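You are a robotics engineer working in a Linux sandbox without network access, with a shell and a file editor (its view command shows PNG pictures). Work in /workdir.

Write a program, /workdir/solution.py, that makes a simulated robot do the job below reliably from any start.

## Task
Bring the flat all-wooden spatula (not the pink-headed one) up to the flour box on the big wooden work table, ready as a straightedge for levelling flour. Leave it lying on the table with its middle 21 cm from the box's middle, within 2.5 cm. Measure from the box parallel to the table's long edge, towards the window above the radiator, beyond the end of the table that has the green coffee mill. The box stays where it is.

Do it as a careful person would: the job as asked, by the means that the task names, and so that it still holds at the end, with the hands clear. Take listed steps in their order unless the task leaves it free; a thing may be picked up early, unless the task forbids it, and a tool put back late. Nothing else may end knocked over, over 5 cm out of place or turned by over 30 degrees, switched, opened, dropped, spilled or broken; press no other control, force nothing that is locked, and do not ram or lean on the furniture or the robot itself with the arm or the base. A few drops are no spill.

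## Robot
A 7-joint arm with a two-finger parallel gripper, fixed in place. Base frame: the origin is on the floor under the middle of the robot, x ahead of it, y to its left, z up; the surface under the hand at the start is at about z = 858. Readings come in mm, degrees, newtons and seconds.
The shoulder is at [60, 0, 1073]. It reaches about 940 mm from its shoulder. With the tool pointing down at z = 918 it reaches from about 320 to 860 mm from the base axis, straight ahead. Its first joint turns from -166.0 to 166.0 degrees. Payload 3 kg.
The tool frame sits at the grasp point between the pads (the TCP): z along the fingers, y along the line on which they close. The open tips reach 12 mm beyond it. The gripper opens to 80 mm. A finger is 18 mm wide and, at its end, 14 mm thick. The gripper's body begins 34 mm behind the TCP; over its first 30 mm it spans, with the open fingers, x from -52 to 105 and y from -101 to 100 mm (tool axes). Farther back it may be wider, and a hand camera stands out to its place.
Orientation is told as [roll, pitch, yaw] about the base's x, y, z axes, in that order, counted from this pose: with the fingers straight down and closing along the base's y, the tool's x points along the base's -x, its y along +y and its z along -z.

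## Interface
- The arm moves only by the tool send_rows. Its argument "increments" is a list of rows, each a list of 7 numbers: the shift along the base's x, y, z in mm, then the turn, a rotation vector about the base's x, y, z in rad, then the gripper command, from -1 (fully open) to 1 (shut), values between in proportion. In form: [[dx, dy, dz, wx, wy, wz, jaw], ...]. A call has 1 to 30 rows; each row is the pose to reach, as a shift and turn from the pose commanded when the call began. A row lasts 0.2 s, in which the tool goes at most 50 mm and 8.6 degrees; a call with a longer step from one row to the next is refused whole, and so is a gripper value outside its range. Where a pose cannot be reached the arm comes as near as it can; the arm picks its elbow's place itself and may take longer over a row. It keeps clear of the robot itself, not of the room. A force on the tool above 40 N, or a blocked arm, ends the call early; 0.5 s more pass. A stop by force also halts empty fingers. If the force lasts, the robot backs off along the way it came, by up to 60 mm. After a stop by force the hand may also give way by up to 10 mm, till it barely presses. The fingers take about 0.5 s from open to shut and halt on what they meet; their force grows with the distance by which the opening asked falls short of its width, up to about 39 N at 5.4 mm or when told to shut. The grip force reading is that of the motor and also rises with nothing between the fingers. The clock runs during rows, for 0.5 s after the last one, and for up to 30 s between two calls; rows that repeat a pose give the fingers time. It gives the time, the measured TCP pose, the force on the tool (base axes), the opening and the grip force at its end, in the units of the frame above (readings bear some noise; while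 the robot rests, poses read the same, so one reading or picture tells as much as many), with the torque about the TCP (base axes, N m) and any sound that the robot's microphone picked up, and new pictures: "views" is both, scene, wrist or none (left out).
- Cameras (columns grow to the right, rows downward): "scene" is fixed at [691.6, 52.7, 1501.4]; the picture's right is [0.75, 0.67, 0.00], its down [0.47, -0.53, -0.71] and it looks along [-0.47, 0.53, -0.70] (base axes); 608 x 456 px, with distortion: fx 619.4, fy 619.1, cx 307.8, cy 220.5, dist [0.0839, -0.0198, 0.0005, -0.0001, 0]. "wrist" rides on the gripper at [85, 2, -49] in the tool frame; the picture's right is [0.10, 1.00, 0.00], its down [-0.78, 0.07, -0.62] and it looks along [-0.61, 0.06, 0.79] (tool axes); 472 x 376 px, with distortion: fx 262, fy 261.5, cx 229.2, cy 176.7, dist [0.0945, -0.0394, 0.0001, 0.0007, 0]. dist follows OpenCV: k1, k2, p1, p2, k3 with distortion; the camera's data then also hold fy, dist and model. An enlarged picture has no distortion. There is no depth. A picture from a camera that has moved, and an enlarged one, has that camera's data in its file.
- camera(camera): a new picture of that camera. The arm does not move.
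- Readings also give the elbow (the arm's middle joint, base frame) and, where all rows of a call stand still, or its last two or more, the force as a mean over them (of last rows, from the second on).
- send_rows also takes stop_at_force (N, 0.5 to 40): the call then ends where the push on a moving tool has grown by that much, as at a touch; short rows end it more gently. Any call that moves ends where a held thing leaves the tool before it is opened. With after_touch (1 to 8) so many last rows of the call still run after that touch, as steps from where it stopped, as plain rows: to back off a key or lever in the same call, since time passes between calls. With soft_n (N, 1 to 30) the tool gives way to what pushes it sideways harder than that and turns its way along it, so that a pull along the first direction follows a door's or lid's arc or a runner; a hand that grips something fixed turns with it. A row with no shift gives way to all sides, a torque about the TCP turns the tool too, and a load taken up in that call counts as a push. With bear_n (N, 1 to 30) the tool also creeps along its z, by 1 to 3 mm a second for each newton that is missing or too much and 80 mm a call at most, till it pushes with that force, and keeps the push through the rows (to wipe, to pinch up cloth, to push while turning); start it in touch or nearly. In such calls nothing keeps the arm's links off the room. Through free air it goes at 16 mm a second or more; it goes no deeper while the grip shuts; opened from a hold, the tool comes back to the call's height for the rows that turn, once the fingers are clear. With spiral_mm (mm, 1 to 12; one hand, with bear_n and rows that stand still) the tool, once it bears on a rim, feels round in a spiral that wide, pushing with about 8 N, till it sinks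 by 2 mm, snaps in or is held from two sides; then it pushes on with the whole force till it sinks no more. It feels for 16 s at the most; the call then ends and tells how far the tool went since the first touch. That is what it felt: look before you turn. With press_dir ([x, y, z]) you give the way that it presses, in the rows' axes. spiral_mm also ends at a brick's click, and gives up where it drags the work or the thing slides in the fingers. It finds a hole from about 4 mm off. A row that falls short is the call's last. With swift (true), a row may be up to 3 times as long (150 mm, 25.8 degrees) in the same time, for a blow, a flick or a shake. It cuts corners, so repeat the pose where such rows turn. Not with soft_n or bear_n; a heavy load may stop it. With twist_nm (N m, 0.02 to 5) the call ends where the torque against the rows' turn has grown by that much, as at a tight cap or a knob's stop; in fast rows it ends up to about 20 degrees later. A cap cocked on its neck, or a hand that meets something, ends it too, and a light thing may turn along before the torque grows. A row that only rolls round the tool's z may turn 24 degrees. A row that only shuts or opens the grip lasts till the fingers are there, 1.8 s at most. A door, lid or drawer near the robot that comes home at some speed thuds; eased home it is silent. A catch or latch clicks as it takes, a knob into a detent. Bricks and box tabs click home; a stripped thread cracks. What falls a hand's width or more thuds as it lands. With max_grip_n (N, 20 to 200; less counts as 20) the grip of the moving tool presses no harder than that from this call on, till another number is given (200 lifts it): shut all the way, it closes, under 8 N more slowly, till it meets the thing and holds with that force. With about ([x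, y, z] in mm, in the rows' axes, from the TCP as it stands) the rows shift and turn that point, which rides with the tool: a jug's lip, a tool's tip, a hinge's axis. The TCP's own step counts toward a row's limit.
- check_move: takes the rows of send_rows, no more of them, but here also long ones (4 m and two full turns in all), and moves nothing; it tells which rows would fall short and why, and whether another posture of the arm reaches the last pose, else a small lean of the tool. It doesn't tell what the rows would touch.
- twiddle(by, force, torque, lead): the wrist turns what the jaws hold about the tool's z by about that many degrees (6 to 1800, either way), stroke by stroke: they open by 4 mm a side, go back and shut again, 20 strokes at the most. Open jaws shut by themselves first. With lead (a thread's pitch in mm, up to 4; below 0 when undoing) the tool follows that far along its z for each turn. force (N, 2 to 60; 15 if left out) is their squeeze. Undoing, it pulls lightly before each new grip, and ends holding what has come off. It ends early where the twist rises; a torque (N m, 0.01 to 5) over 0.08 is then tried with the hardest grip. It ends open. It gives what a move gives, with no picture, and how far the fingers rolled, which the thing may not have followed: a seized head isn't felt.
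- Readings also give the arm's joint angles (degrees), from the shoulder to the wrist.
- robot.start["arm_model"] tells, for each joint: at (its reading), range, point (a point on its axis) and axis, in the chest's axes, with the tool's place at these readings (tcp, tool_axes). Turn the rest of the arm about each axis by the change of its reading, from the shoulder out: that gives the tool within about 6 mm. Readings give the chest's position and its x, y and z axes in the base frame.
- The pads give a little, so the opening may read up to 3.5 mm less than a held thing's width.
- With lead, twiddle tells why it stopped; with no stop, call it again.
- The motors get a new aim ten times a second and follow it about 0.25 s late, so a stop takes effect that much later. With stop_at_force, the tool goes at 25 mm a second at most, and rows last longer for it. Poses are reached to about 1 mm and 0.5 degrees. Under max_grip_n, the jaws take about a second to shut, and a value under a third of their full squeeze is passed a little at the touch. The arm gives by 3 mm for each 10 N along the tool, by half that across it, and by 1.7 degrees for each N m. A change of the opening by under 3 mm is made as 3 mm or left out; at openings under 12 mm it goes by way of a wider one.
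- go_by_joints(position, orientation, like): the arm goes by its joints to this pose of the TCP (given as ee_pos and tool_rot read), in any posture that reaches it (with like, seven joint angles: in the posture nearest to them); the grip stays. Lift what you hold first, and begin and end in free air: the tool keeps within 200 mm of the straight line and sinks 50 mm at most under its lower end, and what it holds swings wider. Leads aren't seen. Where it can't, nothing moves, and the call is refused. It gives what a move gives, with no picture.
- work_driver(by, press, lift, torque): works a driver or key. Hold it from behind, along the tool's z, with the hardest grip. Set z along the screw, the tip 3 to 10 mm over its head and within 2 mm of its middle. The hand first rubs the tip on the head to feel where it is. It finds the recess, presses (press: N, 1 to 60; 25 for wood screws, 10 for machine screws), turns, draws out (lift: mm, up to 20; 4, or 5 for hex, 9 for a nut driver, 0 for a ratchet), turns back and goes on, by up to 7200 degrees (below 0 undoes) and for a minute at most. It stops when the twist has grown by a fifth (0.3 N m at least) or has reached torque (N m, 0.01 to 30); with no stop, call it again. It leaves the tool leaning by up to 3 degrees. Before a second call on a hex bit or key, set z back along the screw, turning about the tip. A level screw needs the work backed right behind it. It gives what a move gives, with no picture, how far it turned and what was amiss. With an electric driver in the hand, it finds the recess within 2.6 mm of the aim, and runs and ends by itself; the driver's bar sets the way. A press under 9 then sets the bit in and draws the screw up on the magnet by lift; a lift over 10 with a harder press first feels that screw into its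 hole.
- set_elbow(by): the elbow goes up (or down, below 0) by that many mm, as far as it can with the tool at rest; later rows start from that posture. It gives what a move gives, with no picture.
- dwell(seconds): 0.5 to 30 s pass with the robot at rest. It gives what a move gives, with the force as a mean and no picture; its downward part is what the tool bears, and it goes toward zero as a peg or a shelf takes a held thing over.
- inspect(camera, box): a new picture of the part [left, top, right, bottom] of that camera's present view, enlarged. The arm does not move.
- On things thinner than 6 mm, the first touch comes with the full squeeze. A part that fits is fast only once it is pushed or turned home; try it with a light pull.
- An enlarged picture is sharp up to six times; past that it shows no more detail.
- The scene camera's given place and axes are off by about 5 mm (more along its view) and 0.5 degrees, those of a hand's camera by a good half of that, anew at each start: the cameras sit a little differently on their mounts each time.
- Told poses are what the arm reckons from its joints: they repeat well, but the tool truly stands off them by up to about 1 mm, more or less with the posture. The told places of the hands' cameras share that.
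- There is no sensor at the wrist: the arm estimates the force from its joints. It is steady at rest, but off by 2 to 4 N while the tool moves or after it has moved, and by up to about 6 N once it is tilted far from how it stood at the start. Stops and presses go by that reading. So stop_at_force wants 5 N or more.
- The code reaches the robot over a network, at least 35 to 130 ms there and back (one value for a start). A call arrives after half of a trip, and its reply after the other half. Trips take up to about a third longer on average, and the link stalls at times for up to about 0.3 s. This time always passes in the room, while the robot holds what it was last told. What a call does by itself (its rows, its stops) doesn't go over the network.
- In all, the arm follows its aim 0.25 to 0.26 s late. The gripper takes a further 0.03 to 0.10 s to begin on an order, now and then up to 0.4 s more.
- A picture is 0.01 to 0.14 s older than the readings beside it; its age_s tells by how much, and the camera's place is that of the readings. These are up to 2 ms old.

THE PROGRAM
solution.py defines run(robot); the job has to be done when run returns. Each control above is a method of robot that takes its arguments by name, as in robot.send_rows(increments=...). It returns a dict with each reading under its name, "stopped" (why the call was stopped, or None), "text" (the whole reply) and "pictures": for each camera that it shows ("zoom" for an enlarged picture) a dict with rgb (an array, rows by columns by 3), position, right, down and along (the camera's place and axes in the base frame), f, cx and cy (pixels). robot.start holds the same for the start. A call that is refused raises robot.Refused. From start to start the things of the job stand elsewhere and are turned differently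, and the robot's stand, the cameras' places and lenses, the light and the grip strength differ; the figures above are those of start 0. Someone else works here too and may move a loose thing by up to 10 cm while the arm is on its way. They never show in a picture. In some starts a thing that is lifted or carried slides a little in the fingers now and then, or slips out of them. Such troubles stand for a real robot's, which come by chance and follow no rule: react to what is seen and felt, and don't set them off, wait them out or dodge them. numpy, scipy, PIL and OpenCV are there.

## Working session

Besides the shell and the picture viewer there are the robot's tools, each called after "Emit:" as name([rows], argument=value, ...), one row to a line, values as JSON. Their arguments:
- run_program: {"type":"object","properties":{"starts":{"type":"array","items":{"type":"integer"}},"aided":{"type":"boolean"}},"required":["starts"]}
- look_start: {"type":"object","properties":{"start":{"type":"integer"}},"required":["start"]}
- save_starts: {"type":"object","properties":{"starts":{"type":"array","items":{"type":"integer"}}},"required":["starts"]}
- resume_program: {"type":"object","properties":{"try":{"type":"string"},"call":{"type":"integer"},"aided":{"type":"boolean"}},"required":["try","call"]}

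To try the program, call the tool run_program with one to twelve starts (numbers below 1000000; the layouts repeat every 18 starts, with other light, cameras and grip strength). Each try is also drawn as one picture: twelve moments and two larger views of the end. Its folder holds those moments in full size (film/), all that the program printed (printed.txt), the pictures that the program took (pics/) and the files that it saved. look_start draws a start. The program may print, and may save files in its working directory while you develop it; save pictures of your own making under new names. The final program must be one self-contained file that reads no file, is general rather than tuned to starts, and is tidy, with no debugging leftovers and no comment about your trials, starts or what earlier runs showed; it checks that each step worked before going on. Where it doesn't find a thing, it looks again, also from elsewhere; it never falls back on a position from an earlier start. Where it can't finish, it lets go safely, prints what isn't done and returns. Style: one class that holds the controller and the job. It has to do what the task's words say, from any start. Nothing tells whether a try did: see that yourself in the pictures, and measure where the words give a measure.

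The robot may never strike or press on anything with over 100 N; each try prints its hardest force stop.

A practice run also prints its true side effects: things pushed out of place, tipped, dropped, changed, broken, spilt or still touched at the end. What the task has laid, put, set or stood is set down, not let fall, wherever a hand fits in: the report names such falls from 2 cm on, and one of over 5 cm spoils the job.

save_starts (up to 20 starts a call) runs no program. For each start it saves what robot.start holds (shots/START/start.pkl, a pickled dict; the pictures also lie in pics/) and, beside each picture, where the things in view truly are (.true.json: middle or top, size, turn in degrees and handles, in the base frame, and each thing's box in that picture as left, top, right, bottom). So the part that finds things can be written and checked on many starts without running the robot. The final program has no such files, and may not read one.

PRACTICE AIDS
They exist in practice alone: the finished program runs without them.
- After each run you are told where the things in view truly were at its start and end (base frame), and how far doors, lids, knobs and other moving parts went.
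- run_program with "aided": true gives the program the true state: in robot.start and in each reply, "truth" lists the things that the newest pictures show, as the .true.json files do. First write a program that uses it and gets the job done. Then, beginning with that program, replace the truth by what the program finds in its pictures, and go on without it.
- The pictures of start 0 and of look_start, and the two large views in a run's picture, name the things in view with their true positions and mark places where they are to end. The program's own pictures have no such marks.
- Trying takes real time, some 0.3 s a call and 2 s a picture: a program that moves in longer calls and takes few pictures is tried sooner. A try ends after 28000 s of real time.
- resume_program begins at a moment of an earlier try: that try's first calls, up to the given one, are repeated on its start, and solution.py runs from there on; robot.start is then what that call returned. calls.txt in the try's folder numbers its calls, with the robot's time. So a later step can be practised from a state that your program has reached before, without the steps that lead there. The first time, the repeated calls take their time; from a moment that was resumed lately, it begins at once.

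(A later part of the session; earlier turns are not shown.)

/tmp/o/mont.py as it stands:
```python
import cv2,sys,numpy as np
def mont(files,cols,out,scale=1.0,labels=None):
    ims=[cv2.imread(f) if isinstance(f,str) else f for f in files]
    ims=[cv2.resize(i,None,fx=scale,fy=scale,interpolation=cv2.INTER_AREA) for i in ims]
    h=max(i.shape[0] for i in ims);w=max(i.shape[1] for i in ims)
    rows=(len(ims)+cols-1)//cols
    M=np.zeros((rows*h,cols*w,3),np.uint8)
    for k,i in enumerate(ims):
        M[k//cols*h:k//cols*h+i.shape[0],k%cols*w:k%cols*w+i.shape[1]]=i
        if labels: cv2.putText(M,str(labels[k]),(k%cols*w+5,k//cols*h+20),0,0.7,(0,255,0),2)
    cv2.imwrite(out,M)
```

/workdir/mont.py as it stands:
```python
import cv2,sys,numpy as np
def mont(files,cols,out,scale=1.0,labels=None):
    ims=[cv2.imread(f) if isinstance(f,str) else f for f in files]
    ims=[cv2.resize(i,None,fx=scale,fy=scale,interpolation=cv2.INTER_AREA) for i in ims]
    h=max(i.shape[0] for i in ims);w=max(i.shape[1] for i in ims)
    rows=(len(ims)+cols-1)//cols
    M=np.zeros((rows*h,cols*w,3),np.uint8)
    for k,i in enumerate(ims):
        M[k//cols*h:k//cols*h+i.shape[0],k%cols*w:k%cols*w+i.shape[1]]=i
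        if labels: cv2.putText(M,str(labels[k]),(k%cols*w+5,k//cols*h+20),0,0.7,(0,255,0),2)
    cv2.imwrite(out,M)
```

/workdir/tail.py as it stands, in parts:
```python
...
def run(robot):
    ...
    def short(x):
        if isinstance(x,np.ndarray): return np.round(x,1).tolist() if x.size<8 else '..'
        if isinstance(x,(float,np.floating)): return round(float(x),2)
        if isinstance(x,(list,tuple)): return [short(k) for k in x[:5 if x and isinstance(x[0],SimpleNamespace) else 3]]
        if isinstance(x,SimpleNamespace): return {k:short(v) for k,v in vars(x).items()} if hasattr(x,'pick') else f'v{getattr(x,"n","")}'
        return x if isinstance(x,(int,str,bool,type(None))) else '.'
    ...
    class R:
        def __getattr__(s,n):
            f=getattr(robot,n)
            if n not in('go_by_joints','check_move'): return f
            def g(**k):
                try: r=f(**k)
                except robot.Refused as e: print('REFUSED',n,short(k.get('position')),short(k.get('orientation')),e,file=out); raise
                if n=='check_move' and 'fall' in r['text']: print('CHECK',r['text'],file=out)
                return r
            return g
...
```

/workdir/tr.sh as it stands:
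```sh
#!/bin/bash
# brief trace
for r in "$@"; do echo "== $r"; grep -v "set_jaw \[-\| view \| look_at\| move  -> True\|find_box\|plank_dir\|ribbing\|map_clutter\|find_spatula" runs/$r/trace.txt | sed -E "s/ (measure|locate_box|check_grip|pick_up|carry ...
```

Emit:
run_program(starts=[2050,2057,2072])

```text
start 2050: the program ran to its end; ended at 88 s after 67 calls; force stops 0; side effects: none; picture: runs/026_start2050/film.png
truly, at the start (base frame, mm): wooden spatula middle [425.0, 362.0, 870.0], turned -177.0 degrees; work table top [279.0, 778.0, 865.0], turned 176.0 degrees; silicone spatula middle [-160.0, 289.0, 871.0], turned 154.0 degrees
truly, at the end (base frame, mm): wooden spatula middle [120.0, 757.0, 870.0], turned 135.0 degrees; work table top [279.0, 778.0, 865.0], turned 176.0 degrees; flour box middle [-90.0, 769.0, 955.0], turned 176.0 degrees
truly, parts that move: timer dial turns from 0 (shut) to 330 (open) degrees: 0 at the start, 0 to 0 on the way, 0 at the end; mill paddle turns from 0 (shut) to 360 (open) degrees: -0 at the start, -0 to -0 on the way, -0 at the end
Done: the spatula lies 3 mm from its place by the flour box.

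start 2057: the program ran to its end; ended at 105 s after 81 calls; force stops 0; side effects: none; picture: runs/026_start2057/film.png
truly, at the start (base frame, mm): wooden spatula middle [516.0, 469.0, 861.0], turned 95.0 degrees; work table top [802.0, 542.0, 855.0], turned 96.0 degrees
truly, at the end (base frame, mm): wooden spatula middle [618.0, 515.0, 861.0], turned 58.0 degrees; work table top [802.0, 542.0, 855.0], turned 96.0 degrees; timer dial middle [637.0, 222.0, 906.0], turned to 0.0 degrees (shut 0.0, open 330.0); wind-up timer middle [637.0, 222.0, 875.0], turned -55.0 degrees; flour box middle [594.0, 721.0, 945.0], turned 96.0 degrees
truly, parts that move: timer dial turns from 0 (shut) to 330 (open) degrees: 0 at the start, 0 to 0 on the way, 0 at the end
Done: the spatula lies 0 mm from its place by the flour box.

start 2072: the program ran to its end; ended at 109 s after 82 calls; force stops 0; side effects: none; picture: runs/026_start2072/film.png
truly, at the start (base frame, mm): wooden spatula middle [292.0, 582.0, 873.0], turned 176.0 degrees; flour box middle [-147.0, 715.0, 957.0], turned -173.0 degrees
truly, at the end (base frame, mm): wooden spatula middle [63.0, 739.0, 873.0], turned 144.0 degrees; work table top [194.0, 854.0, 867.0], turned -173.0 degrees; flour box middle [-147.0, 715.0, 957.0], turned -173.0 degrees
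truly, parts that move: timer dial turns from 0 (shut) to 330 (open) degrees: 0 at the start, 0 to 0 on the way, 0 at the end; food mill crank turns from 0 (shut) to 360 (open) degrees: -0 at the start, -0 to -0 on the way, -0 at the end; mill paddle turns from 0 (shut) to 360 (open) degrees: -0 at the start, -0 to -0 on the way, -0 at the end
Done: the spatula lies 4 mm from its place by the flour box.
```

```bash
cd /workdir && cp job.py solution.py && python3 -m pyflakes solution.py 2>&1 | head; grep -n "open(\|pickle\|imwrite\|truth" solution.py
```

```text
python3.13: No module named pyflakes
```

Emit:
run_program(starts=[3006,3007,3008,3009,3010,3011,3012,3013,3014,3015,3016,3017])

```text
start 3006: the program ran to its end; ended at 116 s after 89 calls; force stops 0; side effects: none; picture: runs/027_start3006/film.png
truly, at the start (base frame, mm): wooden spatula middle [322.0, 462.0, 869.0], turned 80.0 degrees; work table top [780.0, 639.0, 863.0], turned 97.0 degrees; timer dial middle [553.0, 233.0, 913.0], turned to 0.0 degrees (shut 0.0, open 330.0); wind-up timer middle [553.0, 233.0, 883.0], turned -76.0 degrees; cheese cube middle [691.0, 112.0, 883.0], turned 151.0 degrees; cheese cube middle [673.0, 80.0, 883.0], turned 151.0 degrees
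truly, at the end (base frame, mm): wooden spatula middle [536.0, 572.0, 869.0], turned 55.0 degrees; work table top [780.0, 639.0, 863.0], turned 97.0 degrees; timer dial middle [553.0, 233.0, 913.0], turned to 0.0 degrees (shut 0.0, open 330.0); wind-up timer middle [553.0, 233.0, 883.0], turned -76.0 degrees; flour box middle [507.0, 781.0, 953.0], turned 97.0 degrees
truly, parts that move: timer dial turns from 0 (shut) to 330 (open) degrees: 0 at the start, 0 to 0 on the way, 0 at the end
The spatula slipped out of the fingers; looking for it again.
Done: the spatula lies 3 mm from its place by the flour box.

start 3007: the program ran to its end; ended at 82 s after 56 calls; force stops 0; side effects: none; picture: runs/027_start3007/film.png
truly, at the start (base frame, mm): wooden spatula middle [497.0, 128.0, 860.0], turned 89.0 degrees; work table top [842.0, 497.0, 854.0], turned 88.0 degrees; silicone spatula middle [335.0, 731.0, 860.0], turned 91.0 degrees
truly, at the end (base frame, mm): wooden spatula middle [562.0, 505.0, 860.0], turned 125.0 degrees; work table top [842.0, 497.0, 854.0], turned 88.0 degrees; flour box middle [573.0, 714.0, 944.0], turned 88.0 degrees; timer dial middle [641.0, 127.0, 904.0], turned to 0.0 degrees (shut 0.0, open 330.0); wind-up timer middle [641.0, 127.0, 874.0], turned -149.0 degrees
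truly, parts that move: timer dial turns from 0 (shut) to 330 (open) degrees: 0 at the start, 0 to 0 on the way, 0 at the end
Done: the spatula lies 4 mm from its place by the flour box.

start 3008: the program ran to its end; ended at 93 s after 67 calls; force stops 0; side effects: none; picture: runs/027_start3008/film.png
truly, at the start (base frame, mm): wooden spatula middle [689.0, 213.0, 858.0], turned 131.0 degrees; work table top [812.0, 475.0, 852.0], turned 142.0 degrees; flour box middle [472.0, 617.0, 942.0], turned 142.0 degrees; silicone spatula middle [131.0, 338.0, 858.0], turned 130.0 degrees; walnut bowl middle [255.0, 747.0, 875.0], turned -174.0 degrees; orange half middle [-6.0, 536.0, 870.0], turned 107.0 degrees; orange half middle [30.0, 635.0, 870.0], turned 112.0 degrees
truly, at the end (base frame, mm): wooden spatula middle [635.0, 493.0, 858.0], turned 101.0 degrees; work table top [812.0, 475.0, 852.0], turned 142.0 degrees; flour box middle [472.0, 617.0, 942.0], turned 142.0 degrees
truly, parts that move: timer dial turns from 0 (shut) to 330 (open) degrees: 0 at the start, 0 to 0 on the way, 0 at the end
Done: the spatula lies 5 mm from its place by the flour box.

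start 3009: the program ran to its end; ended at 80 s after 55 calls; force stops 0; side effects: none; picture: runs/027_start3009/film.png
truly, at the start (base frame, mm): wooden spatula middle [417.0, 380.0, 871.0], turned 82.0 degrees; work table top [856.0, 430.0, 865.0], turned 85.0 degrees; timer dial middle [574.0, 60.0, 915.0], turned to 0.0 degrees (shut 0.0, open 330.0); wind-up timer middle [574.0, 60.0, 885.0], turned -54.0 degrees
truly, at the end (base frame, mm): wooden spatula middle [560.0, 365.0, 871.0], turned 47.0 degrees; work table top [856.0, 430.0, 865.0], turned 85.0 degrees; timer dial middle [574.0, 60.0, 915.0], turned to 0.0 degrees (shut 0.0, open 330.0); wind-up timer middle [574.0, 60.0, 885.0], turned -54.0 degrees; flour box middle [577.0, 572.0, 955.0], turned 85.0 degrees
truly, parts that move: timer dial turns from 0 (shut) to 330 (open) degrees: 0 at the start, 0 to 0 on the way, 0 at the end
Done: the spatula lies 2 mm from its place by the flour box.

start 3010: the program ran to its end; ended at 78 s after 56 calls; force stops 0; side effects: none; picture: runs/027_start3010/film.png
truly, at the start (base frame, mm): wooden spatula middle [361.0, 537.0, 865.0], turned 95.0 degrees; work table top [856.0, 416.0, 860.0], turned 84.0 degrees; flour box middle [595.0, 580.0, 950.0], turned 84.0 degrees; silicone spatula middle [477.0, 748.0, 866.0], turned 107.0 degrees
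truly, at the end (base frame, mm): wooden spatula middle [569.0, 369.0, 866.0], turned 125.0 degrees; work table top [856.0, 416.0, 860.0], turned 84.0 degrees; timer dial middle [568.0, 55.0, 910.0], turned to 0.0 degrees (shut 0.0, open 330.0); wind-up timer middle [568.0, 55.0, 880.0], turned -135.0 degrees; flour box middle [595.0, 580.0, 950.0], turned 84.0 degrees
truly, parts that move: timer dial turns from 0 (shut) to 330 (open) degrees: 0 at the start, 0 to 0 on the way, 0 at the end
Done: the spatula lies 2 mm from its place by the flour box.

start 3011: the program ran to its end; ended at 103 s after 81 calls; force stops 0; side effects: none; picture: runs/027_start3011/film.png
truly, at the start (base frame, mm): wooden spatula middle [516.0, 469.0, 857.0], turned 94.0 degrees; work table top [802.0, 542.0, 852.0], turned 96.0 degrees; flour box middle [594.0, 720.0, 941.0], turned 96.0 degrees; wind-up timer middle [637.0, 222.0, 871.0], turned -55.0 degrees
truly, at the end (base frame, mm): wooden spatula middle [620.0, 509.0, 857.0], turned 58.0 degrees; work table top [802.0, 542.0, 852.0], turned 96.0 degrees; timer dial middle [637.0, 222.0, 902.0], turned to 0.0 degrees (shut 0.0, open 330.0); wind-up timer middle [637.0, 222.0, 871.0], turned -55.0 degrees; flour box middle [594.0, 720.0, 941.0], turned 96.0 degrees; food mill crank middle [961.0, 364.0, 1084.0], turned to -0.0 degrees (shut 0.0, open 360.0)
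truly, parts that move: timer dial turns from 0 (shut) to 330 (open) degrees: 0 at the start, 0 to 0 on the way, 0 at the end; food mill crank turns from 0 (shut) to 360 (open) degrees: -0 at the start, -0 to -0 on the way, -0 at the end; middle table drawer slides from 0 (shut) to 336 (open) mm: 0 at the start, 0 to 0 on the way, 0 at the end
Done: the spatula lies 5 mm from its place by the flour box.

start 3012: the program ran to its end; ended at 76 s after 56 calls; force stops 0; side effects: none; picture: runs/027_start3012/film.png
truly, at the start (base frame, mm): wooden spatula middle [272.0, 486.0, 867.0], turned 86.0 degrees; work table top [803.0, 477.0, 861.0], turned 91.0 degrees
truly, at the end (base frame, mm): wooden spatula middle [572.0, 509.0, 867.0], turned 50.0 degrees; work table top [803.0, 477.0, 861.0], turned 91.0 degrees; flour box middle [567.0, 718.0, 951.0], turned 91.0 degrees; timer dial middle [515.0, 93.0, 912.0], turned to 0.0 degrees (shut 0.0, open 330.0); wind-up timer middle [515.0, 93.0, 881.0], turned -111.0 degrees
truly, parts that move: timer dial turns from 0 (shut) to 330 (open) degrees: 0 at the start, 0 to 0 on the way, 0 at the end
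Done: the spatula lies 2 mm from its place by the flour box.

start 3013: the program ran to its end; ended at 136 s after 96 calls; force stops 0; side effects: none; picture: runs/027_start3013/film.png
truly, at the start (base frame, mm): wooden spatula middle [252.0, 348.0, 871.0], turned 171.0 degrees; work table top [342.0, 772.0, 866.0], turned 175.0 degrees; timer dial middle [620.0, 491.0, 916.0], turned to 0.0 degrees (shut 0.0, open 330.0); wind-up timer middle [620.0, 491.0, 886.0], turned -26.0 degrees
truly, at the end (base frame, mm): wooden spatula middle [158.0, 721.0, 871.0], turned 134.0 degrees; work table top [342.0, 772.0, 866.0], turned 175.0 degrees; flour box middle [-49.0, 739.0, 956.0], turned 175.0 degrees
truly, parts that move: timer dial turns from 0 (shut) to 330 (open) degrees: 0 at the start, 0 to 0 on the way, 0 at the end
Done: the spatula lies 2 mm from its place by the flour box.

start 3014: the program ran to its end; ended at 166 s after 122 calls; force stops 0; side effects: none; picture: runs/027_start3014/film.png
truly, at the start (base frame, mm): wooden spatula middle [359.0, 408.0, 867.0], turned 74.0 degrees; work table top [801.0, 557.0, 861.0], turned 91.0 degrees; cheese cube middle [628.0, -28.0, 881.0], turned 75.0 degrees; cheese cube middle [619.0, -63.0, 881.0], turned 75.0 degrees; stewed apple piece middle [422.0, -91.0, 876.0], turned 104.0 degrees; stewed apple bowl middle [428.0, -117.0, 887.0], turned 104.0 degrees; saucer middle [641.0, -50.0, 873.0], turned -58.0 degrees; cheese cube middle [664.0, -37.0, 881.0], turned 75.0 degrees; stewed apple piece middle [444.0, -131.0, 876.0], turned 103.0 degrees; cheese cube middle [654.0, -73.0, 881.0], turned 75.0 degrees; timer dial middle [611.0, 236.0, 911.0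], turned to 0.0 degrees (shut 0.0, open 330.0); stewed apple piece middle [409.0, -129.0, 875.0], turned 110.0 degrees; wind-up timer middle [611.0, 236.0, 881.0], turned -94.0 degrees
truly, at the end (base frame, mm): wooden spatula middle [536.0, 634.0, 867.0], turned 51.0 degrees; work table top [801.0, 557.0, 861.0], turned 91.0 degrees; flour box middle [524.0, 840.0, 951.0], turned 91.0 degrees; timer dial middle [611.0, 236.0, 911.0], turned to 0.0 degrees (shut 0.0, open 330.0); wind-up timer middle [611.0, 236.0, 881.0], turned -94.0 degrees
truly, parts that move: timer dial turns from 0 (shut) to 330 (open) degrees: 0 at the start, 0 to 0 on the way, 0 at the end
The spatula slipped out of the fingers; looking for it again.
The spatula slipped out of the fingers; looking for it again.
Done: the spatula lies 2 mm from its place by the flour box.

start 3015: the program ran to its end; ended at 115 s after 85 calls; force stops 0; side effects: none; picture: runs/027_start3015/film.png
truly, at the start (base frame, mm): wooden spatula middle [418.0, 185.0, 871.0], turned 86.0 degrees; work table top [853.0, 446.0, 865.0], turned 84.0 degrees; timer dial middle [552.0, 107.0, 916.0], turned to 0.0 degrees (shut 0.0, open 330.0); wind-up timer middle [552.0, 107.0, 885.0], turned -148.0 degrees; flour box middle [606.0, 575.0, 955.0], turned 84.0 degrees; cheese cube middle [608.0, -31.0, 885.0], turned 131.0 degrees; cheese cube middle [581.0, -55.0, 885.0], turned 131.0 degrees
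truly, at the end (base frame, mm): wooden spatula middle [578.0, 365.0, 871.0], turned 123.0 degrees; work table top [853.0, 446.0, 865.0], turned 84.0 degrees; timer dial middle [552.0, 107.0, 916.0], turned to 0.0 degrees (shut 0.0, open 330.0); wind-up timer middle [552.0, 107.0, 885.0], turned -148.0 degrees; flour box middle [606.0, 575.0, 955.0], turned 84.0 degrees
truly, parts that move: timer dial turns from 0 (shut) to 330 (open) degrees: 0 at the start, 0 to 0 on the way, 0 at the end
Done: the spatula lies 5 mm from its place by the flour box.

start 3016: the program ran to its end; ended at 76 s after 56 calls; force stops 0; side effects: none; picture: runs/027_start3016/film.png
truly, at the start (base frame, mm): wooden spatula middle [290.0, 533.0, 869.0], turned 113.0 degrees; work table top [770.0, 520.0, 864.0], turned 94.0 degrees
truly, at the end (base frame, mm): wooden spatula middle [513.0, 619.0, 870.0], turned 131.0 degrees; work table top [770.0, 520.0, 864.0], turned 94.0 degrees; flour box middle [502.0, 823.0, 954.0], turned 94.0 degrees; timer dial middle [533.0, 186.0, 914.0], turned to 0.0 degrees (shut 0.0, open 330.0)
truly, parts that move: timer dial turns from 0 (shut) to 330 (open) degrees: 0 at the start, 0 to 0 on the way, 0 at the end; mill paddle turns from 0 (shut) to 360 (open) degrees: -0 at the start, -0 to -0 on the way, -0 at the end
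Done: the spatula lies 6 mm from its place by the flour box.

start 3017: the program ran to its end; ended at 77 s after 56 calls; force stops 0; side effects: none; picture: runs/027_start3017/film.png
truly, at the start (base frame, mm): wooden spatula middle [450.0, 460.0, 858.0], turned 108.0 degrees; work table top [784.0, 621.0, 852.0], turned 96.0 degrees; timer dial middle [569.0, 284.0, 903.0], turned to 0.0 degrees (shut 0.0, open 330.0); wind-up timer middle [569.0, 284.0, 872.0], turned -61.0 degrees
truly, at the end (base frame, mm): wooden spatula middle [598.0, 652.0, 858.0], turned 54.0 degrees; work table top [784.0, 621.0, 852.0], turned 96.0 degrees; timer dial middle [569.0, 284.0, 903.0], turned to 0.0 degrees (shut 0.0, open 330.0); wind-up timer middle [569.0, 284.0, 872.0], turned -61.0 degrees; flour box middle [570.0, 858.0, 942.0], turned 96.0 degrees
truly, parts that move: timer dial turns from 0 (shut) to 330 (open) degrees: 0 at the start, 0 to 0 on the way, 0 at the end
Done: the spatula lies 6 mm from its place by the flour box.
```

Emit:
run_program(starts=[3018,3019,3020,3021,3022,3023,41234,52867,63541,74902,85333,96718])

```text
start 3018: the program ran to its end; ended at 81 s after 56 calls; force stops 0; side effects: none; picture: runs/028_start3018/film.png
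truly, at the start (base frame, mm): wooden spatula middle [297.0, 311.0, 875.0], turned 85.0 degrees; work table top [794.0, 568.0, 870.0], turned 92.0 degrees; timer dial middle [599.0, 237.0, 920.0], turned to 0.0 degrees (shut 0.0, open 330.0); wind-up timer middle [599.0, 237.0, 890.0], turned -69.0 degrees; cheese cube middle [625.0, 20.0, 889.0], turned 124.0 degrees
truly, at the end (base frame, mm): wooden spatula middle [629.0, 693.0, 875.0], turned 56.0 degrees; work table top [794.0, 568.0, 870.0], turned 92.0 degrees; timer dial middle [599.0, 237.0, 920.0], turned to 0.0 degrees (shut 0.0, open 330.0); wind-up timer middle [599.0, 237.0, 890.0], turned -69.0 degrees; food mill crank middle [939.0, 379.0, 1102.0], turned to -0.0 degrees (shut 0.0, open 360.0)
truly, parts that move: timer dial turns from 0 (shut) to 330 (open) degrees: 0 at the start, 0 to 0 on the way, 0 at the end; food mill crank turns from 0 (shut) to 360 (open) degrees: -0 at the start, -0 to -0 on the way, -0 at the end; mill paddle turns from 0 (shut) to 360 (open) degrees: -0 at the start, -0 to -0 on the way, -0 at the end
Done: the spatula lies 1 mm from its place by the flour box.

start 3019: the program ran to its end; ended at 169 s after 121 calls; force stops 0; side effects: none; picture: runs/028_start3019/film.png
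truly, at the start (base frame, mm): wooden spatula middle [389.0, 135.0, 870.0], turned 91.0 degrees; work table top [873.0, 386.0, 865.0], turned 83.0 degrees
truly, at the end (base frame, mm): wooden spatula middle [641.0, 329.0, 871.0], turned 143.0 degrees; work table top [873.0, 386.0, 865.0], turned 83.0 degrees; timer dial middle [642.0, 108.0, 915.0], turned to 0.0 degrees (shut 0.0, open 330.0); wind-up timer middle [642.0, 108.0, 885.0], turned -66.0 degrees; flour box middle [665.0, 536.0, 955.0], turned 83.0 degrees
truly, parts that move: timer dial turns from 0 (shut) to 330 (open) degrees: 0 at the start, 0 to 0 on the way, 0 at the end
The spatula slipped out of the fingers; looking for it again.
The spatula slipped out of the fingers; looking for it again.
Done: the spatula lies 3 mm from its place by the flour box.

start 3020: the program ran to its end; ended at 113 s after 81 calls; force stops 0; side effects: none; picture: runs/028_start3020/film.png
truly, at the start (base frame, mm): wooden spatula middle [566.0, 372.0, 864.0], turned 92.0 degrees; work table top [836.0, 520.0, 858.0], turned 91.0 degrees; stewed apple piece middle [461.0, -141.0, 873.0], turned 63.0 degrees; stewed apple bowl middle [448.0, -165.0, 884.0], turned 63.0 degrees; stewed apple piece middle [426.0, -161.0, 872.0], turned 69.0 degrees; timer dial middle [666.0, 181.0, 908.0], turned to 0.0 degrees (shut 0.0, open 330.0); stewed apple piece middle [451.0, -185.0, 873.0], turned 63.0 degrees; wind-up timer middle [666.0, 181.0, 878.0], turned -145.0 degrees; cheese cube middle [684.0, -79.0, 877.0], turned 60.0 degrees; cheese cube middle [702.0, -47.0, 877.0], turned 60.0 degrees; saucer middle [709.0, -73.0, 870.0], turned -74.0 degrees; cheese cube middle [716.0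, -98.0, 877.0], turned 60.0 degrees; cheese cube middle [734.0, -66.0, 877.0], turned 60.0 degrees
truly, at the end (base frame, mm): wooden spatula middle [706.0, 514.0, 864.0], turned 51.0 degrees; work table top [836.0, 520.0, 858.0], turned 91.0 degrees; timer dial middle [666.0, 181.0, 908.0], turned to 0.0 degrees (shut 0.0, open 330.0); wind-up timer middle [666.0, 181.0, 878.0], turned -145.0 degrees; food mill crank middle [981.0, 330.0, 1090.0], turned to -0.0 degrees (shut 0.0, open 360.0); flour box middle [690.0, 722.0, 948.0], turned 91.0 degrees; mill paddle middle [979.0, 375.0, 1006.0], turned to -0.0 degrees (shut 0.0, open 360.0); food mill middle [987.0, 342.0, 963.0], turned -89.0 degrees
truly, parts that move: timer dial turns from 0 (shut) to 330 (open) degrees: 0 at the start, 0 to 0 on the way, 0 at the end; food mill crank turns from 0 (shut) to 360 (open) degrees: -0 at the start, -0 to -0 on the way, -0 at the end; mill paddle turns from 0 (shut) to 360 (open) degrees: -0 at the start, -0 to -0 on the way, -0 at the end
Done: the spatula lies 9 mm from its place by the flour box.

start 3021: the program ran to its end; ended at 122 s after 81 calls; force stops 0; side effects: none; picture: runs/028_start3021/film.png
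truly, at the start (base frame, mm): wooden spatula middle [376.0, 621.0, 861.0], turned 94.0 degrees; flour box middle [657.0, 577.0, 945.0], turned 88.0 degrees; timer dial middle [613.0, 151.0, 905.0], turned to 0.0 degrees (shut 0.0, open 330.0); wind-up timer middle [613.0, 151.0, 875.0], turned -80.0 degrees
truly, at the end (base frame, mm): wooden spatula middle [647.0, 369.0, 861.0], turned 130.0 degrees; work table top [886.0, 470.0, 855.0], turned 88.0 degrees; timer dial middle [613.0, 151.0, 905.0], turned to 0.0 degrees (shut 0.0, open 330.0); wind-up timer middle [613.0, 151.0, 875.0], turned -80.0 degrees; flour box middle [657.0, 577.0, 945.0], turned 88.0 degrees
truly, parts that move: timer dial turns from 0 (shut) to 330 (open) degrees: 0 at the start, 0 to 0 on the way, 0 at the end
Done: the spatula lies 2 mm from its place by the flour box.

start 3022: the program ran to its end; ended at 160 s after 114 calls; force stops 0; side effects: none; picture: runs/028_start3022/film.png
truly, at the start (base frame, mm): wooden spatula middle [425.0, 362.0, 870.0], turned -177.0 degrees; work table top [279.0, 778.0, 864.0], turned 176.0 degrees; silicone spatula middle [-160.0, 289.0, 870.0], turned 154.0 degrees; flour box middle [-90.0, 769.0, 954.0], turned 176.0 degrees; walnut middle [-278.0, 638.0, 883.0], turned -40.0 degrees
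truly, at the end (base frame, mm): wooden spatula middle [121.0, 758.0, 870.0], turned 138.0 degrees; work table top [279.0, 778.0, 864.0], turned 176.0 degrees; flour box middle [-90.0, 769.0, 954.0], turned 176.0 degrees
truly, parts that move: mill paddle turns from 0 (shut) to 360 (open) degrees: -0 at the start, -0 to -0 on the way, -0 at the end; timer dial turns from 0 (shut) to 330 (open) degrees: 0 at the start, 0 to 0 on the way, 0 at the end; food mill crank turns from 0 (shut) to 360 (open) degrees: -0 at the start, -0 to -0 on the way, -0 at the end
The spatula slipped out of the fingers; looking for it again.
Done: the spatula lies 5 mm from its place by the flour box.

start 3023: the program ran to its end; ended at 80 s after 57 calls; force stops 0; side effects: none; picture: runs/028_start3023/film.png
truly, at the start (base frame, mm): wooden spatula middle [507.0, 645.0, 858.0], turned 89.0 degrees; work table top [869.0, 459.0, 853.0], turned 89.0 degrees
truly, at the end (base frame, mm): wooden spatula middle [723.0, 471.0, 858.0], turned 53.0 degrees; work table top [869.0, 459.0, 853.0], turned 89.0 degrees; timer dial middle [643.0, 142.0, 903.0], turned to 0.0 degrees (shut 0.0, open 330.0); wind-up timer middle [643.0, 142.0, 873.0], turned -127.0 degrees; flour box middle [727.0, 676.0, 943.0], turned 89.0 degrees; food mill middle [1013.0, 275.0, 958.0], turned -91.0 degrees
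truly, parts that move: timer dial turns from 0 (shut) to 330 (open) degrees: 0 at the start, 0 to 0 on the way, 0 at the end
Done: the spatula lies 4 mm from its place by the flour box.

start 41234: the program ran to its end; ended at 76 s after 56 calls; force stops 0; side effects: none; picture: runs/028_start41234/film.png
truly, at the start (base frame, mm): wooden spatula middle [566.0, 372.0, 875.0], turned 92.0 degrees; work table top [836.0, 520.0, 870.0], turned 91.0 degrees; timer dial middle [666.0, 181.0, 920.0], turned to 0.0 degrees (shut 0.0, open 330.0); wind-up timer middle [666.0, 181.0, 890.0], turned -145.0 degrees; cheese cube middle [702.0, -47.0, 889.0], turned 60.0 degrees; cheese cube middle [684.0, -79.0, 889.0], turned 60.0 degrees; stewed apple piece middle [461.0, -141.0, 885.0], turned 63.0 degrees; saucer middle [709.0, -73.0, 881.0], turned -74.0 degrees; cheese cube middle [734.0, -66.0, 889.0], turned 60.0 degrees; stewed apple bowl middle [448.0, -165.0, 895.0], turned 63.0 degrees; cheese cube middle [716.0, -98.0, 889.0], turned 60.0 degrees; stewed apple piece middle [426.0, -161.0, 884.0], turned 69.0 degrees
truly, at the end (base frame, mm): wooden spatula middle [699.0, 514.0, 875.0], turned 50.0 degrees; work table top [836.0, 520.0, 870.0], turned 91.0 degrees; timer dial middle [666.0, 181.0, 920.0], turned to 0.0 degrees (shut 0.0, open 330.0); wind-up timer middle [666.0, 181.0, 890.0], turned -145.0 degrees; food mill crank middle [981.0, 330.0, 1102.0], turned to -0.0 degrees (shut 0.0, open 360.0); flour box middle [690.0, 722.0, 960.0], turned 91.0 degrees; mill paddle middle [979.0, 375.0, 1018.0], turned to -0.0 degrees (shut 0.0, open 360.0); food mill middle [987.0, 342.0, 975.0], turned -89.0 degrees
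truly, parts that move: timer dial turns from 0 (shut) to 330 (open) degrees: 0 at the start, 0 to 0 on the way, 0 at the end; food mill crank turns from 0 (shut) to 360 (open) degrees: -0 at the start, -0 to -0 on the way, -0 at the end; mill paddle turns from 0 (shut) to 360 (open) degrees: -0 at the start, -0 to -0 on the way, -0 at the end
Done: the spatula lies 4 mm from its place by the flour box.

start 52867: the program ran to its end; ended at 82 s after 57 calls; force stops 0; side effects: none; picture: runs/028_start52867/film.png
truly, at the start (base frame, mm): wooden spatula middle [497.0, 128.0, 862.0], turned 89.0 degrees; work table top [841.0, 497.0, 857.0], turned 88.0 degrees; silicone spatula middle [334.0, 731.0, 863.0], turned 91.0 degrees
truly, at the end (base frame, mm): wooden spatula middle [565.0, 506.0, 863.0], turned 125.0 degrees; work table top [841.0, 497.0, 857.0], turned 88.0 degrees; flour box middle [573.0, 714.0, 947.0], turned 88.0 degrees; timer dial middle [641.0, 127.0, 907.0], turned to 0.0 degrees (shut 0.0, open 330.0); wind-up timer middle [641.0, 127.0, 877.0], turned -149.0 degrees
truly, parts that move: timer dial turns from 0 (shut) to 330 (open) degrees: 0 at the start, 0 to 0 on the way, 0 at the end
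Done: the spatula lies 1 mm from its place by the flour box.

start 63541: the program ran to its end; ended at 156 s after 115 calls; force stops 0; side effects: none; picture: runs/028_start63541/film.png
truly, at the start (base frame, mm): wooden spatula middle [497.0, 128.0, 874.0], turned 89.0 degrees; work table top [842.0, 497.0, 868.0], turned 88.0 degrees; timer dial middle [641.0, 127.0, 919.0], turned to 0.0 degrees (shut 0.0, open 330.0); wind-up timer middle [641.0, 127.0, 888.0], turned -149.0 degrees; stewed apple piece middle [407.0, -169.0, 883.0], turned 97.0 degrees; cheese cube middle [647.0, -42.0, 888.0], turned 101.0 degrees; stewed apple bowl middle [410.0, -197.0, 894.0], turned 97.0 degrees; stewed apple piece middle [389.0, -206.0, 882.0], turned 103.0 degrees; cheese cube middle [654.0, -78.0, 888.0], turned 101.0 degrees; cheese cube middle [683.0, -35.0, 888.0], turned 101.0 degrees; stewed apple piece middle [424.0, -212.0, 884.0], turned 97.0 degrees; saucer middle [669.0, -56.0, 880.0], turned -33.0 degrees; cheese cube middle [690.0, -71.0, 888.0], turned 101.0 degrees
truly, at the end (base frame, mm): wooden spatula middle [574.0, 508.0, 874.0], turned 50.0 degrees; work table top [842.0, 497.0, 868.0], turned 88.0 degrees; flour box middle [573.0, 714.0, 958.0], turned 88.0 degrees; timer dial middle [641.0, 127.0, 919.0], turned to 0.0 degrees (shut 0.0, open 330.0); wind-up timer middle [641.0, 127.0, 888.0], turned -149.0 degrees
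truly, parts that move: timer dial turns from 0 (shut) to 330 (open) degrees: 0 at the start, 0 to 0 on the way, 0 at the end
The spatula slipped out of the fingers; looking for it again.
Done: the spatula lies 9 mm from its place by the flour box.

start 74902: the program ran to its end; ended at 79 s after 56 calls; force stops 0; side effects: none; picture: runs/028_start74902/film.png
truly, at the start (base frame, mm): wooden spatula middle [361.0, 537.0, 872.0], turned 95.0 degrees; work table top [856.0, 416.0, 866.0], turned 84.0 degrees; flour box middle [595.0, 580.0, 956.0], turned 84.0 degrees; timer dial middle [568.0, 55.0, 917.0], turned to 0.0 degrees (shut 0.0, open 330.0); wind-up timer middle [568.0, 55.0, 886.0], turned -135.0 degrees
truly, at the end (base frame, mm): wooden spatula middle [568.0, 371.0, 872.0], turned 125.0 degrees; work table top [856.0, 416.0, 866.0], turned 84.0 degrees; timer dial middle [568.0, 55.0, 917.0], turned to 0.0 degrees (shut 0.0, open 330.0); wind-up timer middle [568.0, 55.0, 886.0], turned -135.0 degrees; flour box middle [595.0, 580.0, 956.0], turned 84.0 degrees
truly, parts that move: timer dial turns from 0 (shut) to 330 (open) degrees: 0 at the start, 0 to 0 on the way, 0 at the end
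Done: the spatula lies 5 mm from its place by the flour box.

start 85333: the program ran to its end; ended at 115 s after 82 calls; force stops 1, the hardest at 46 N; side effects: none; picture: runs/028_start85333/film.png
truly, at the start (base frame, mm): wooden spatula middle [389.0, 135.0, 857.0], turned 91.0 degrees
truly, at the end (base frame, mm): wooden spatula middle [642.0, 325.0, 857.0], turned 121.0 degrees; work table top [873.0, 386.0, 851.0], turned 83.0 degrees; timer dial middle [642.0, 108.0, 901.0], turned to 0.0 degrees (shut 0.0, open 330.0); wind-up timer middle [642.0, 108.0, 871.0], turned -66.0 degrees; flour box middle [665.0, 536.0, 941.0], turned 83.0 degrees
truly, parts that move: timer dial turns from 0 (shut) to 330 (open) degrees: 0 at the start, 0 to 0 on the way, 0 at the end
Done: the spatula lies 3 mm from its place by the flour box.

start 96718: the program ran to its end; ended at 82 s after 56 calls; force stops 0; side effects: none; picture: runs/028_start96718/film.png
truly, at the start (base frame, mm): wooden spatula middle [361.0, 537.0, 869.0], turned 95.0 degrees; timer dial middle [568.0, 55.0, 914.0], turned to 0.0 degrees (shut 0.0, open 330.0); wind-up timer middle [568.0, 55.0, 883.0], turned -135.0 degrees; cheese cube middle [598.0, -102.0, 883.0], turned 44.0 degrees; cheese cube middle [625.0, -77.0, 883.0], turned 44.0 degrees; saucer middle [624.0, -103.0, 875.0], turned -90.0 degrees; cheese cube middle [624.0, -129.0, 883.0], turned 44.0 degrees; stewed apple piece middle [351.0, -216.0, 879.0], turned 86.0 degrees; stewed apple bowl middle [348.0, -244.0, 889.0], turned 86.0 degrees; stewed apple piece middle [326.0, -242.0, 879.0], turned 86.0 degrees; stewed apple piece middle [365.0, -253.0, 879.0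], turned 84.0 degrees
truly, at the end (base frame, mm): wooden spatula middle [571.0, 372.0, 869.0], turned 125.0 degrees; work table top [856.0, 416.0, 863.0], turned 84.0 degrees; timer dial middle [568.0, 55.0, 914.0], turned to 0.0 degrees (shut 0.0, open 330.0); wind-up timer middle [568.0, 55.0, 883.0], turned -135.0 degrees; flour box middle [595.0, 580.0, 953.0], turned 84.0 degrees
truly, parts that move: timer dial turns from 0 (shut) to 330 (open) degrees: 0 at the start, 0 to 0 on the way, 0 at the end
Done: the spatula lies 1 mm from its place by the flour box.
```

View /workdir/runs/027_start3014/film.png

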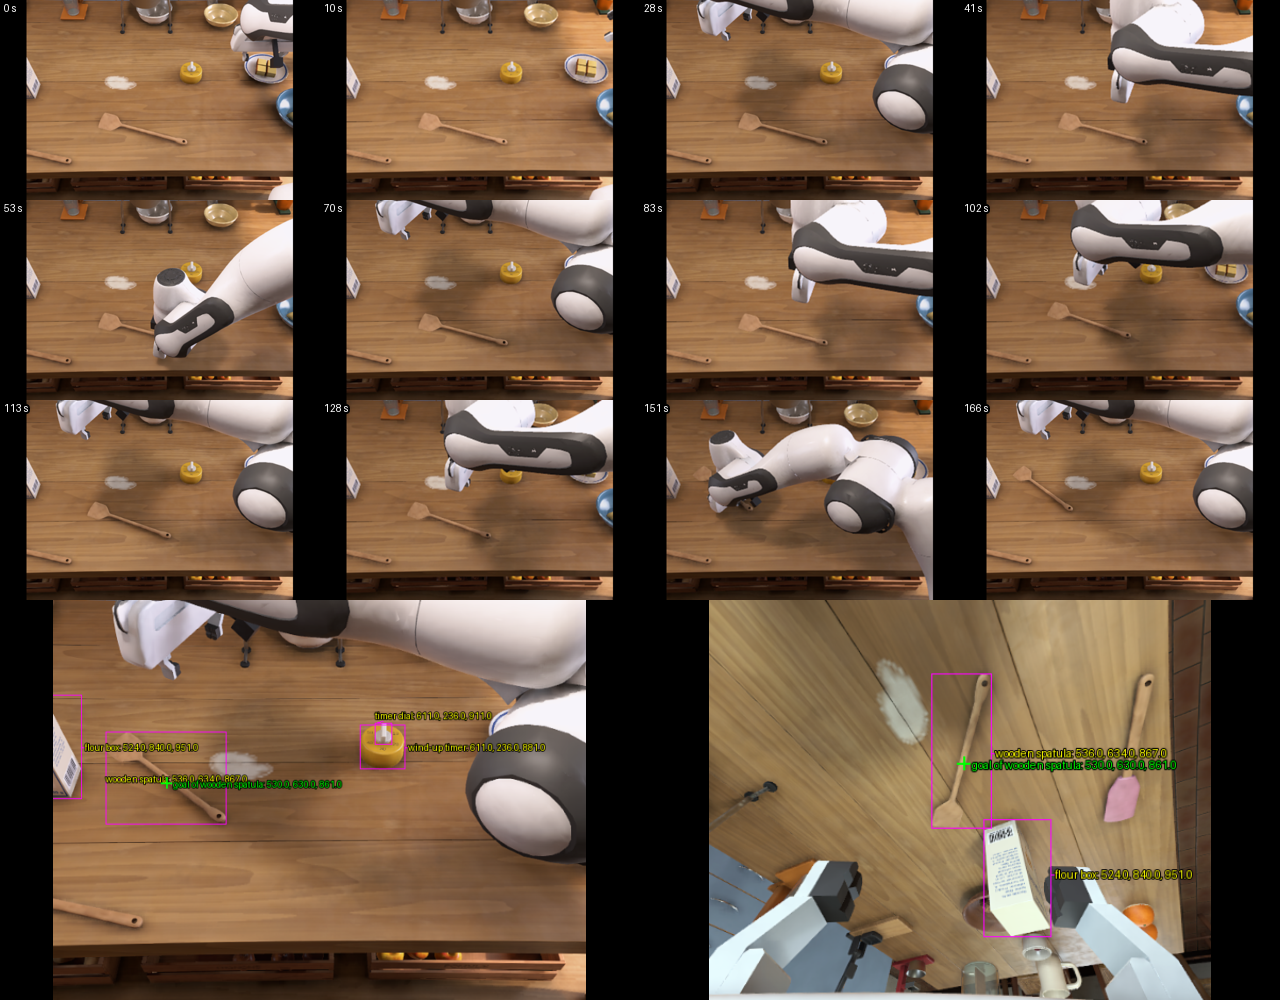

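```bash
cd /workdir && cut -c1-260 runs/028_start85333/calls.txt | head -90; ls runs/028_start85333/pics | head -80
```

```text
1 1.6 s send_rows
2 4.8 s go_by_joints
3 5.5 s send_rows
4 5.6 s camera
5 5.6 s inspect
6 10.6 s go_by_joints
7 11.3 s send_rows
8 11.3 s camera
9 11.4 s inspect
10 18.8 s go_by_joints
11 19.6 s send_rows
12 19.6 s camera
13 21.6 s go_by_joints
14 22.3 s send_rows
15 22.4 s camera
16 24.7 s go_by_joints
17 25.4 s send_rows
18 25.5 s camera
19 27.1 s camera
20 30.2 s go_by_joints
21 30.9 s send_rows
22 31.0 s camera
23 34.1 s go_by_joints
24 34.8 s send_rows
25 34.9 s camera
26 37.8 s go_by_joints
27 38.5 s send_rows
28 38.5 s check_move
29 39.9 s send_rows
30 41.9 s send_rows
31 44.6 s send_rows
32 44.6 s camera
33 47.1 s send_rows
34 48.4 s send_rows
35 51.8 s go_by_joints
36 52.5 s send_rows
37 52.5 s camera
38 54.6 s go_by_joints
39 55.5 s send_rows
40 55.5 s camera
41 57.9 s go_by_joints
42 58.6 s send_rows
43 58.7 s camera
44 60.0 s camera
45 63.1 s go_by_joints
46 63.9 s send_rows
47 63.9 s camera
48 67.8 s go_by_joints
49 68.5 s send_rows
50 68.5 s camera
51 71.0 s go_by_joints
52 71.8 s send_rows
53 71.8 s check_move
54 73.1 s send_rows
55 75.2 s send_rows
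56 78.0 s send_rows
57 78.0 s camera
58 82.3 s send_rows
59 83.0 s send_rows
60 83.0 s camera
61 84.5 s send_rows
62 84.5 s camera
63 84.6 s camera
64 86.4 s send_rows
65 91.8 s send_rows
66 93.1 s send_rows
67 93.2 s camera
68 94.0 s send_rows
69 98.4 s send_rows
70 99.7 s send_rows
71 100.9 s send_rows
72 103.2 s send_rows
73 104.6 s send_rows
74 108.5 s go_by_joints
75 109.2 s send_rows
76 109.3 s camera
77 111.3 s go_by_joints
78 112.0 s send_rows
79 112.1 s camera
80 114.3 s go_by_joints
81 115.1 s send_rows
82 115.1 s camera
000_scene.json
000_scene.png
000_wrist.json
000_wrist.png
005_wrist.json
005_wrist.png
006_zoom.json
006_zoom.png
010_wrist.json
010_wrist.png
011_zoom.json
011_zoom.png
015_wrist.json
015_wrist.png
018_wrist.json
018_wrist.png
022_wrist.json
022_wrist.png
023_scene.json
023_scene.png
026_wrist.json
026_wrist.png
030_wrist.json
030_wrist.png
038_wrist.json
038_wrist.png
045_wrist.json
045_wrist.png
048_wrist.json
048_wrist.png
052_wrist.json
052_wrist.png
053_scene.json
053_scene.png
056_wrist.json
056_wrist.png
060_wrist.json
060_wrist.png
068_wrist.json
068_wrist.png
072_wrist.json
072_wrist.png
074_wrist.json
074_wrist.png
075_scene.json
075_scene.png
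080_wrist.json
080_wrist.png
091_wrist.json
091_wrist.png
095_wrist.json
095_wrist.png
098_wrist.json
098_wrist.png
```

View /workdir/runs/028_start85333/film.png

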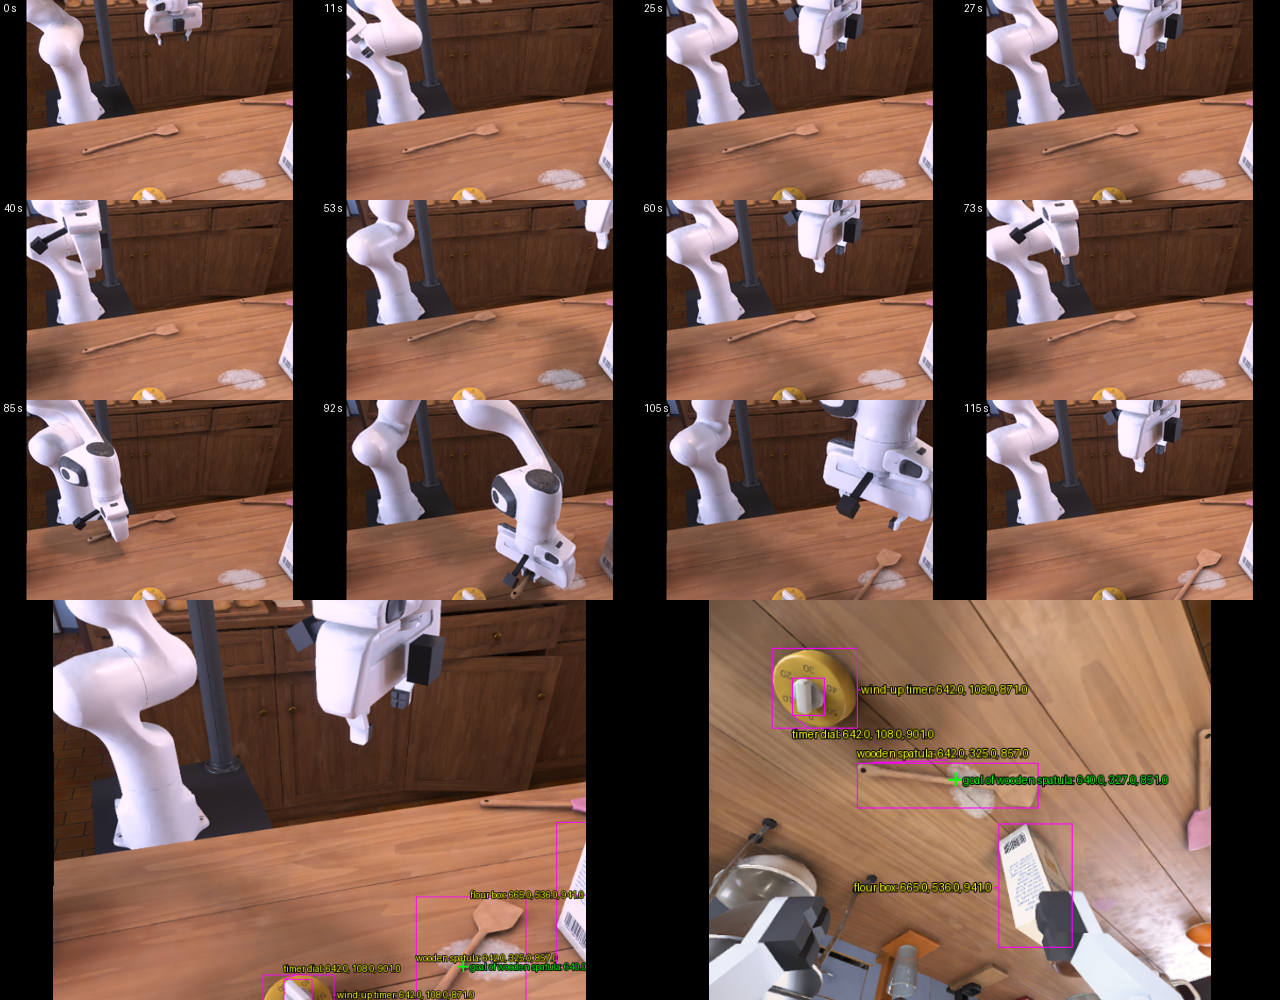

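```bash
cd /workdir && cp job.py job_v6.py && python3 - <<'E'
s=open('tail.py').read()
s=s.replace("""if n not in('go_by_joints','check_move'): return f""","""if n not in('go_by_joints','check_move','send_rows'): return f""")
s=s.replace("""                return r
            return g
    try""","""                if n!='check_move' and r['stopped']: print('STOP',n,r['time_s'],r['ee_pos'],r['ft_force'],r['stopped'],file=out)
                return r
            return g
    try""")
open('tail.py','w').write(s)
E
cat job.py tail.py > solution.py
```

```text
(no output)
```

Emit:
run_program(starts=[85333])

```text
start 85333: the program ran to its end; ended at 81 s after 57 calls; force stops 0; side effects: none; picture: runs/029_start85333/film.png
truly, at the start (base frame, mm): wooden spatula middle [389.0, 135.0, 857.0], turned 91.0 degrees
truly, at the end (base frame, mm): wooden spatula middle [642.0, 327.0, 857.0], turned 122.0 degrees; work table top [873.0, 386.0, 851.0], turned 83.0 degrees; timer dial middle [642.0, 108.0, 901.0], turned to 0.0 degrees (shut 0.0, open 330.0); wind-up timer middle [642.0, 108.0, 871.0], turned -66.0 degrees; flour box middle [665.0, 536.0, 941.0], turned 83.0 degrees
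truly, parts that move: timer dial turns from 0 (shut) to 330 (open) degrees: 0 at the start, 0 to 0 on the way, 0 at the end
Done: the spatula lies 1 mm from its place by the flour box.
```

```bash
cd /workdir && W=400 ./tr.sh 029_start85333
```

```text
== 029_start85333
21.9 locate_box -> [[668.0, 532.0, 848.8, 83.5], [v4, v5]] [0.15, [562.0, 817.0, 847.2, 83.8]] [0.7]
34.2 measure -> [389.8, 129.3, 848.8, 91.4] [[668.0, 532.0, 848.8, 83.5], 848.75, -6.5] [5.2]
37.8 plan [[389.8, 129.3, 848.8, 91.4], [644.2, 323.3]] -> {cost: 0.47, grip: [-85, 1], pick: [391.8, 44.4, 861.2, 91.4, 0.0], put: [688.4, 250.8, 861.2, 121.4, 0.0], middle: 85, via: [580.1, 307.6, 861.2, 121.4, 0.0]}  [0.5]
43.9 spatula_nearby [[389.8, 129.3, 848.8, 91.4]] -> [391.2, 130.9, 848.8, 91.1] [0.96, [391.2, 130.9, 848.8, 91.1]] [0.1]
STOP send_rows 48.1 [391.9, 44.8, 863.5] [0.6, 0.4, -0.3] stopped in row 17: the force on the tool changed by as much as was asked; the commanded pose now lies on the rows line, as far along as the tool got
48.1 move  -> False [391.9, 44.8, 863.5, 91.4, 0.0] q[10, -9, -2, 168, -1, 21, -83] o48.0 stopped in row 17: the force on the tool changed by as much  [0.0]
48.1 feel_down -> 2.25  [0.0]
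48.8 spatula_nearby [[389.8, 129.3, 851.0, 91.4]] -> [391.7, 130.4, 851.0, 91.4] [0.88, [391.7, 130.4, 851.0, 91.4]] [0.1]
50.5 set_jaw [1.0] -> None [391.7, 44.4, 864.8, 91.1, 0.3] q[9, -10, -2, 168, -2, 22, -82] o11.4  [0.0]
50.5 spatula_nearby [[390.1, 129.4, 851.0, 91.1]] -> [388.1, 129.8, 851.0, 92.4] [0.98, [388.1, 129.8, 851.0, 92.4]] [0.1]
50.5 check_grip -> True  [0.1]
50.5 pick_up -> True  [0.2]
50.5 box_has_moved [] -> False  [0.0]
58.9 spatula_nearby [[644.0, 324.2, 873.0, 121.4]] -> [644.1, 325.3, 873.0, 121.4] [0.96, [644.1, 325.3, 873.0, 121.4]] [0.1]
58.9 check_grip -> True  [0.1]
STOP send_rows 64.1 [689.0, 249.8, 864.7] [0.5, 0.8, 0.7] stopped in row 19: the force on the tool changed by as much as was asked; the commanded pose now lies on the rows line, as far along as the tool got
64.1 move  -> False [689.0, 249.8, 864.7, 121.5, 0.3] q[16, 37, 6, 97, -6, 47, -96] o11.4 stopped in row 19: the force on the tool changed by as much  [0.0]
64.1 feel_down -> -0.1  [0.0]
64.1 carry -> None  [0.1]
77.6 locate_box -> [[667.0, 531.0, 850.2, 83.0], [v15, v16]] [0.07, [725.0, 593.0, 869.0, 72.5]] [0.7]
80.7 measure -> [644.1, 321.8, 851.0, 121.8] [[667.0, 531.0, 850.2, 83.0], 851.0, -6.5] [2.3]
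```

```bash
cd /workdir && cat > solution.py <<'E'
def run(robot):
    print(robot.start["text"][:900])
E
python3 - <<'E'
from mont import *
d='runs/028_start85333/pics/'
n=['030','038','056','068','072','074','080']
mont([d+k+'_wrist.png' for k in n],4,'pics/m.png',1,n)
E
```

```text
(no output)
```

Emit:
resume_program(try="028_start85333", call=31)

```text
start 85333: the program ran to its end; ended at 45 s after 0 calls; force stops 0; side effects: none; picture: runs/030_start85333/film.png
truly, at the start (base frame, mm): wooden spatula middle [389.0, 135.0, 857.0], turned 91.0 degrees
truly, at the end (base frame, mm): wooden spatula middle [330.0, 154.0, 857.0], turned 96.0 degrees; timer dial middle [642.0, 108.0, 901.0], turned to 0.0 degrees (shut 0.0, open 330.0); wind-up timer middle [642.0, 108.0, 871.0], turned -66.0 degrees
truly, parts that move: timer dial turns from 0 (shut) to 330 (open) degrees: 0 at the start, 0 to 0 on the way, 0 at the end
time_s: 44.6
ee_pos: [393.0, 43.9, 886.9]
tool_rot: [0.1, 0.0, 91.4]
ft_force: [-1.1, 0.0, -0.9]
moment: [0.09, 0.02, 0.26]
opening: 48.0
grip_force: 0.1
joint angles: [9.4, -14.4, -2.2, 167.6, -1.3, 26.9, -83.0]
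elbow: [62.2, -3.0, 1399.9]
joints allow a turn about the tool's z of: [250.0, -170.0]
chest position: [-0.1, 0.0, 1073.0]
chest axes: [[1.0, 0.0, 0.0], [0.0, 1.0, 0.0], [0.0, 0.0, 1.0]]
```

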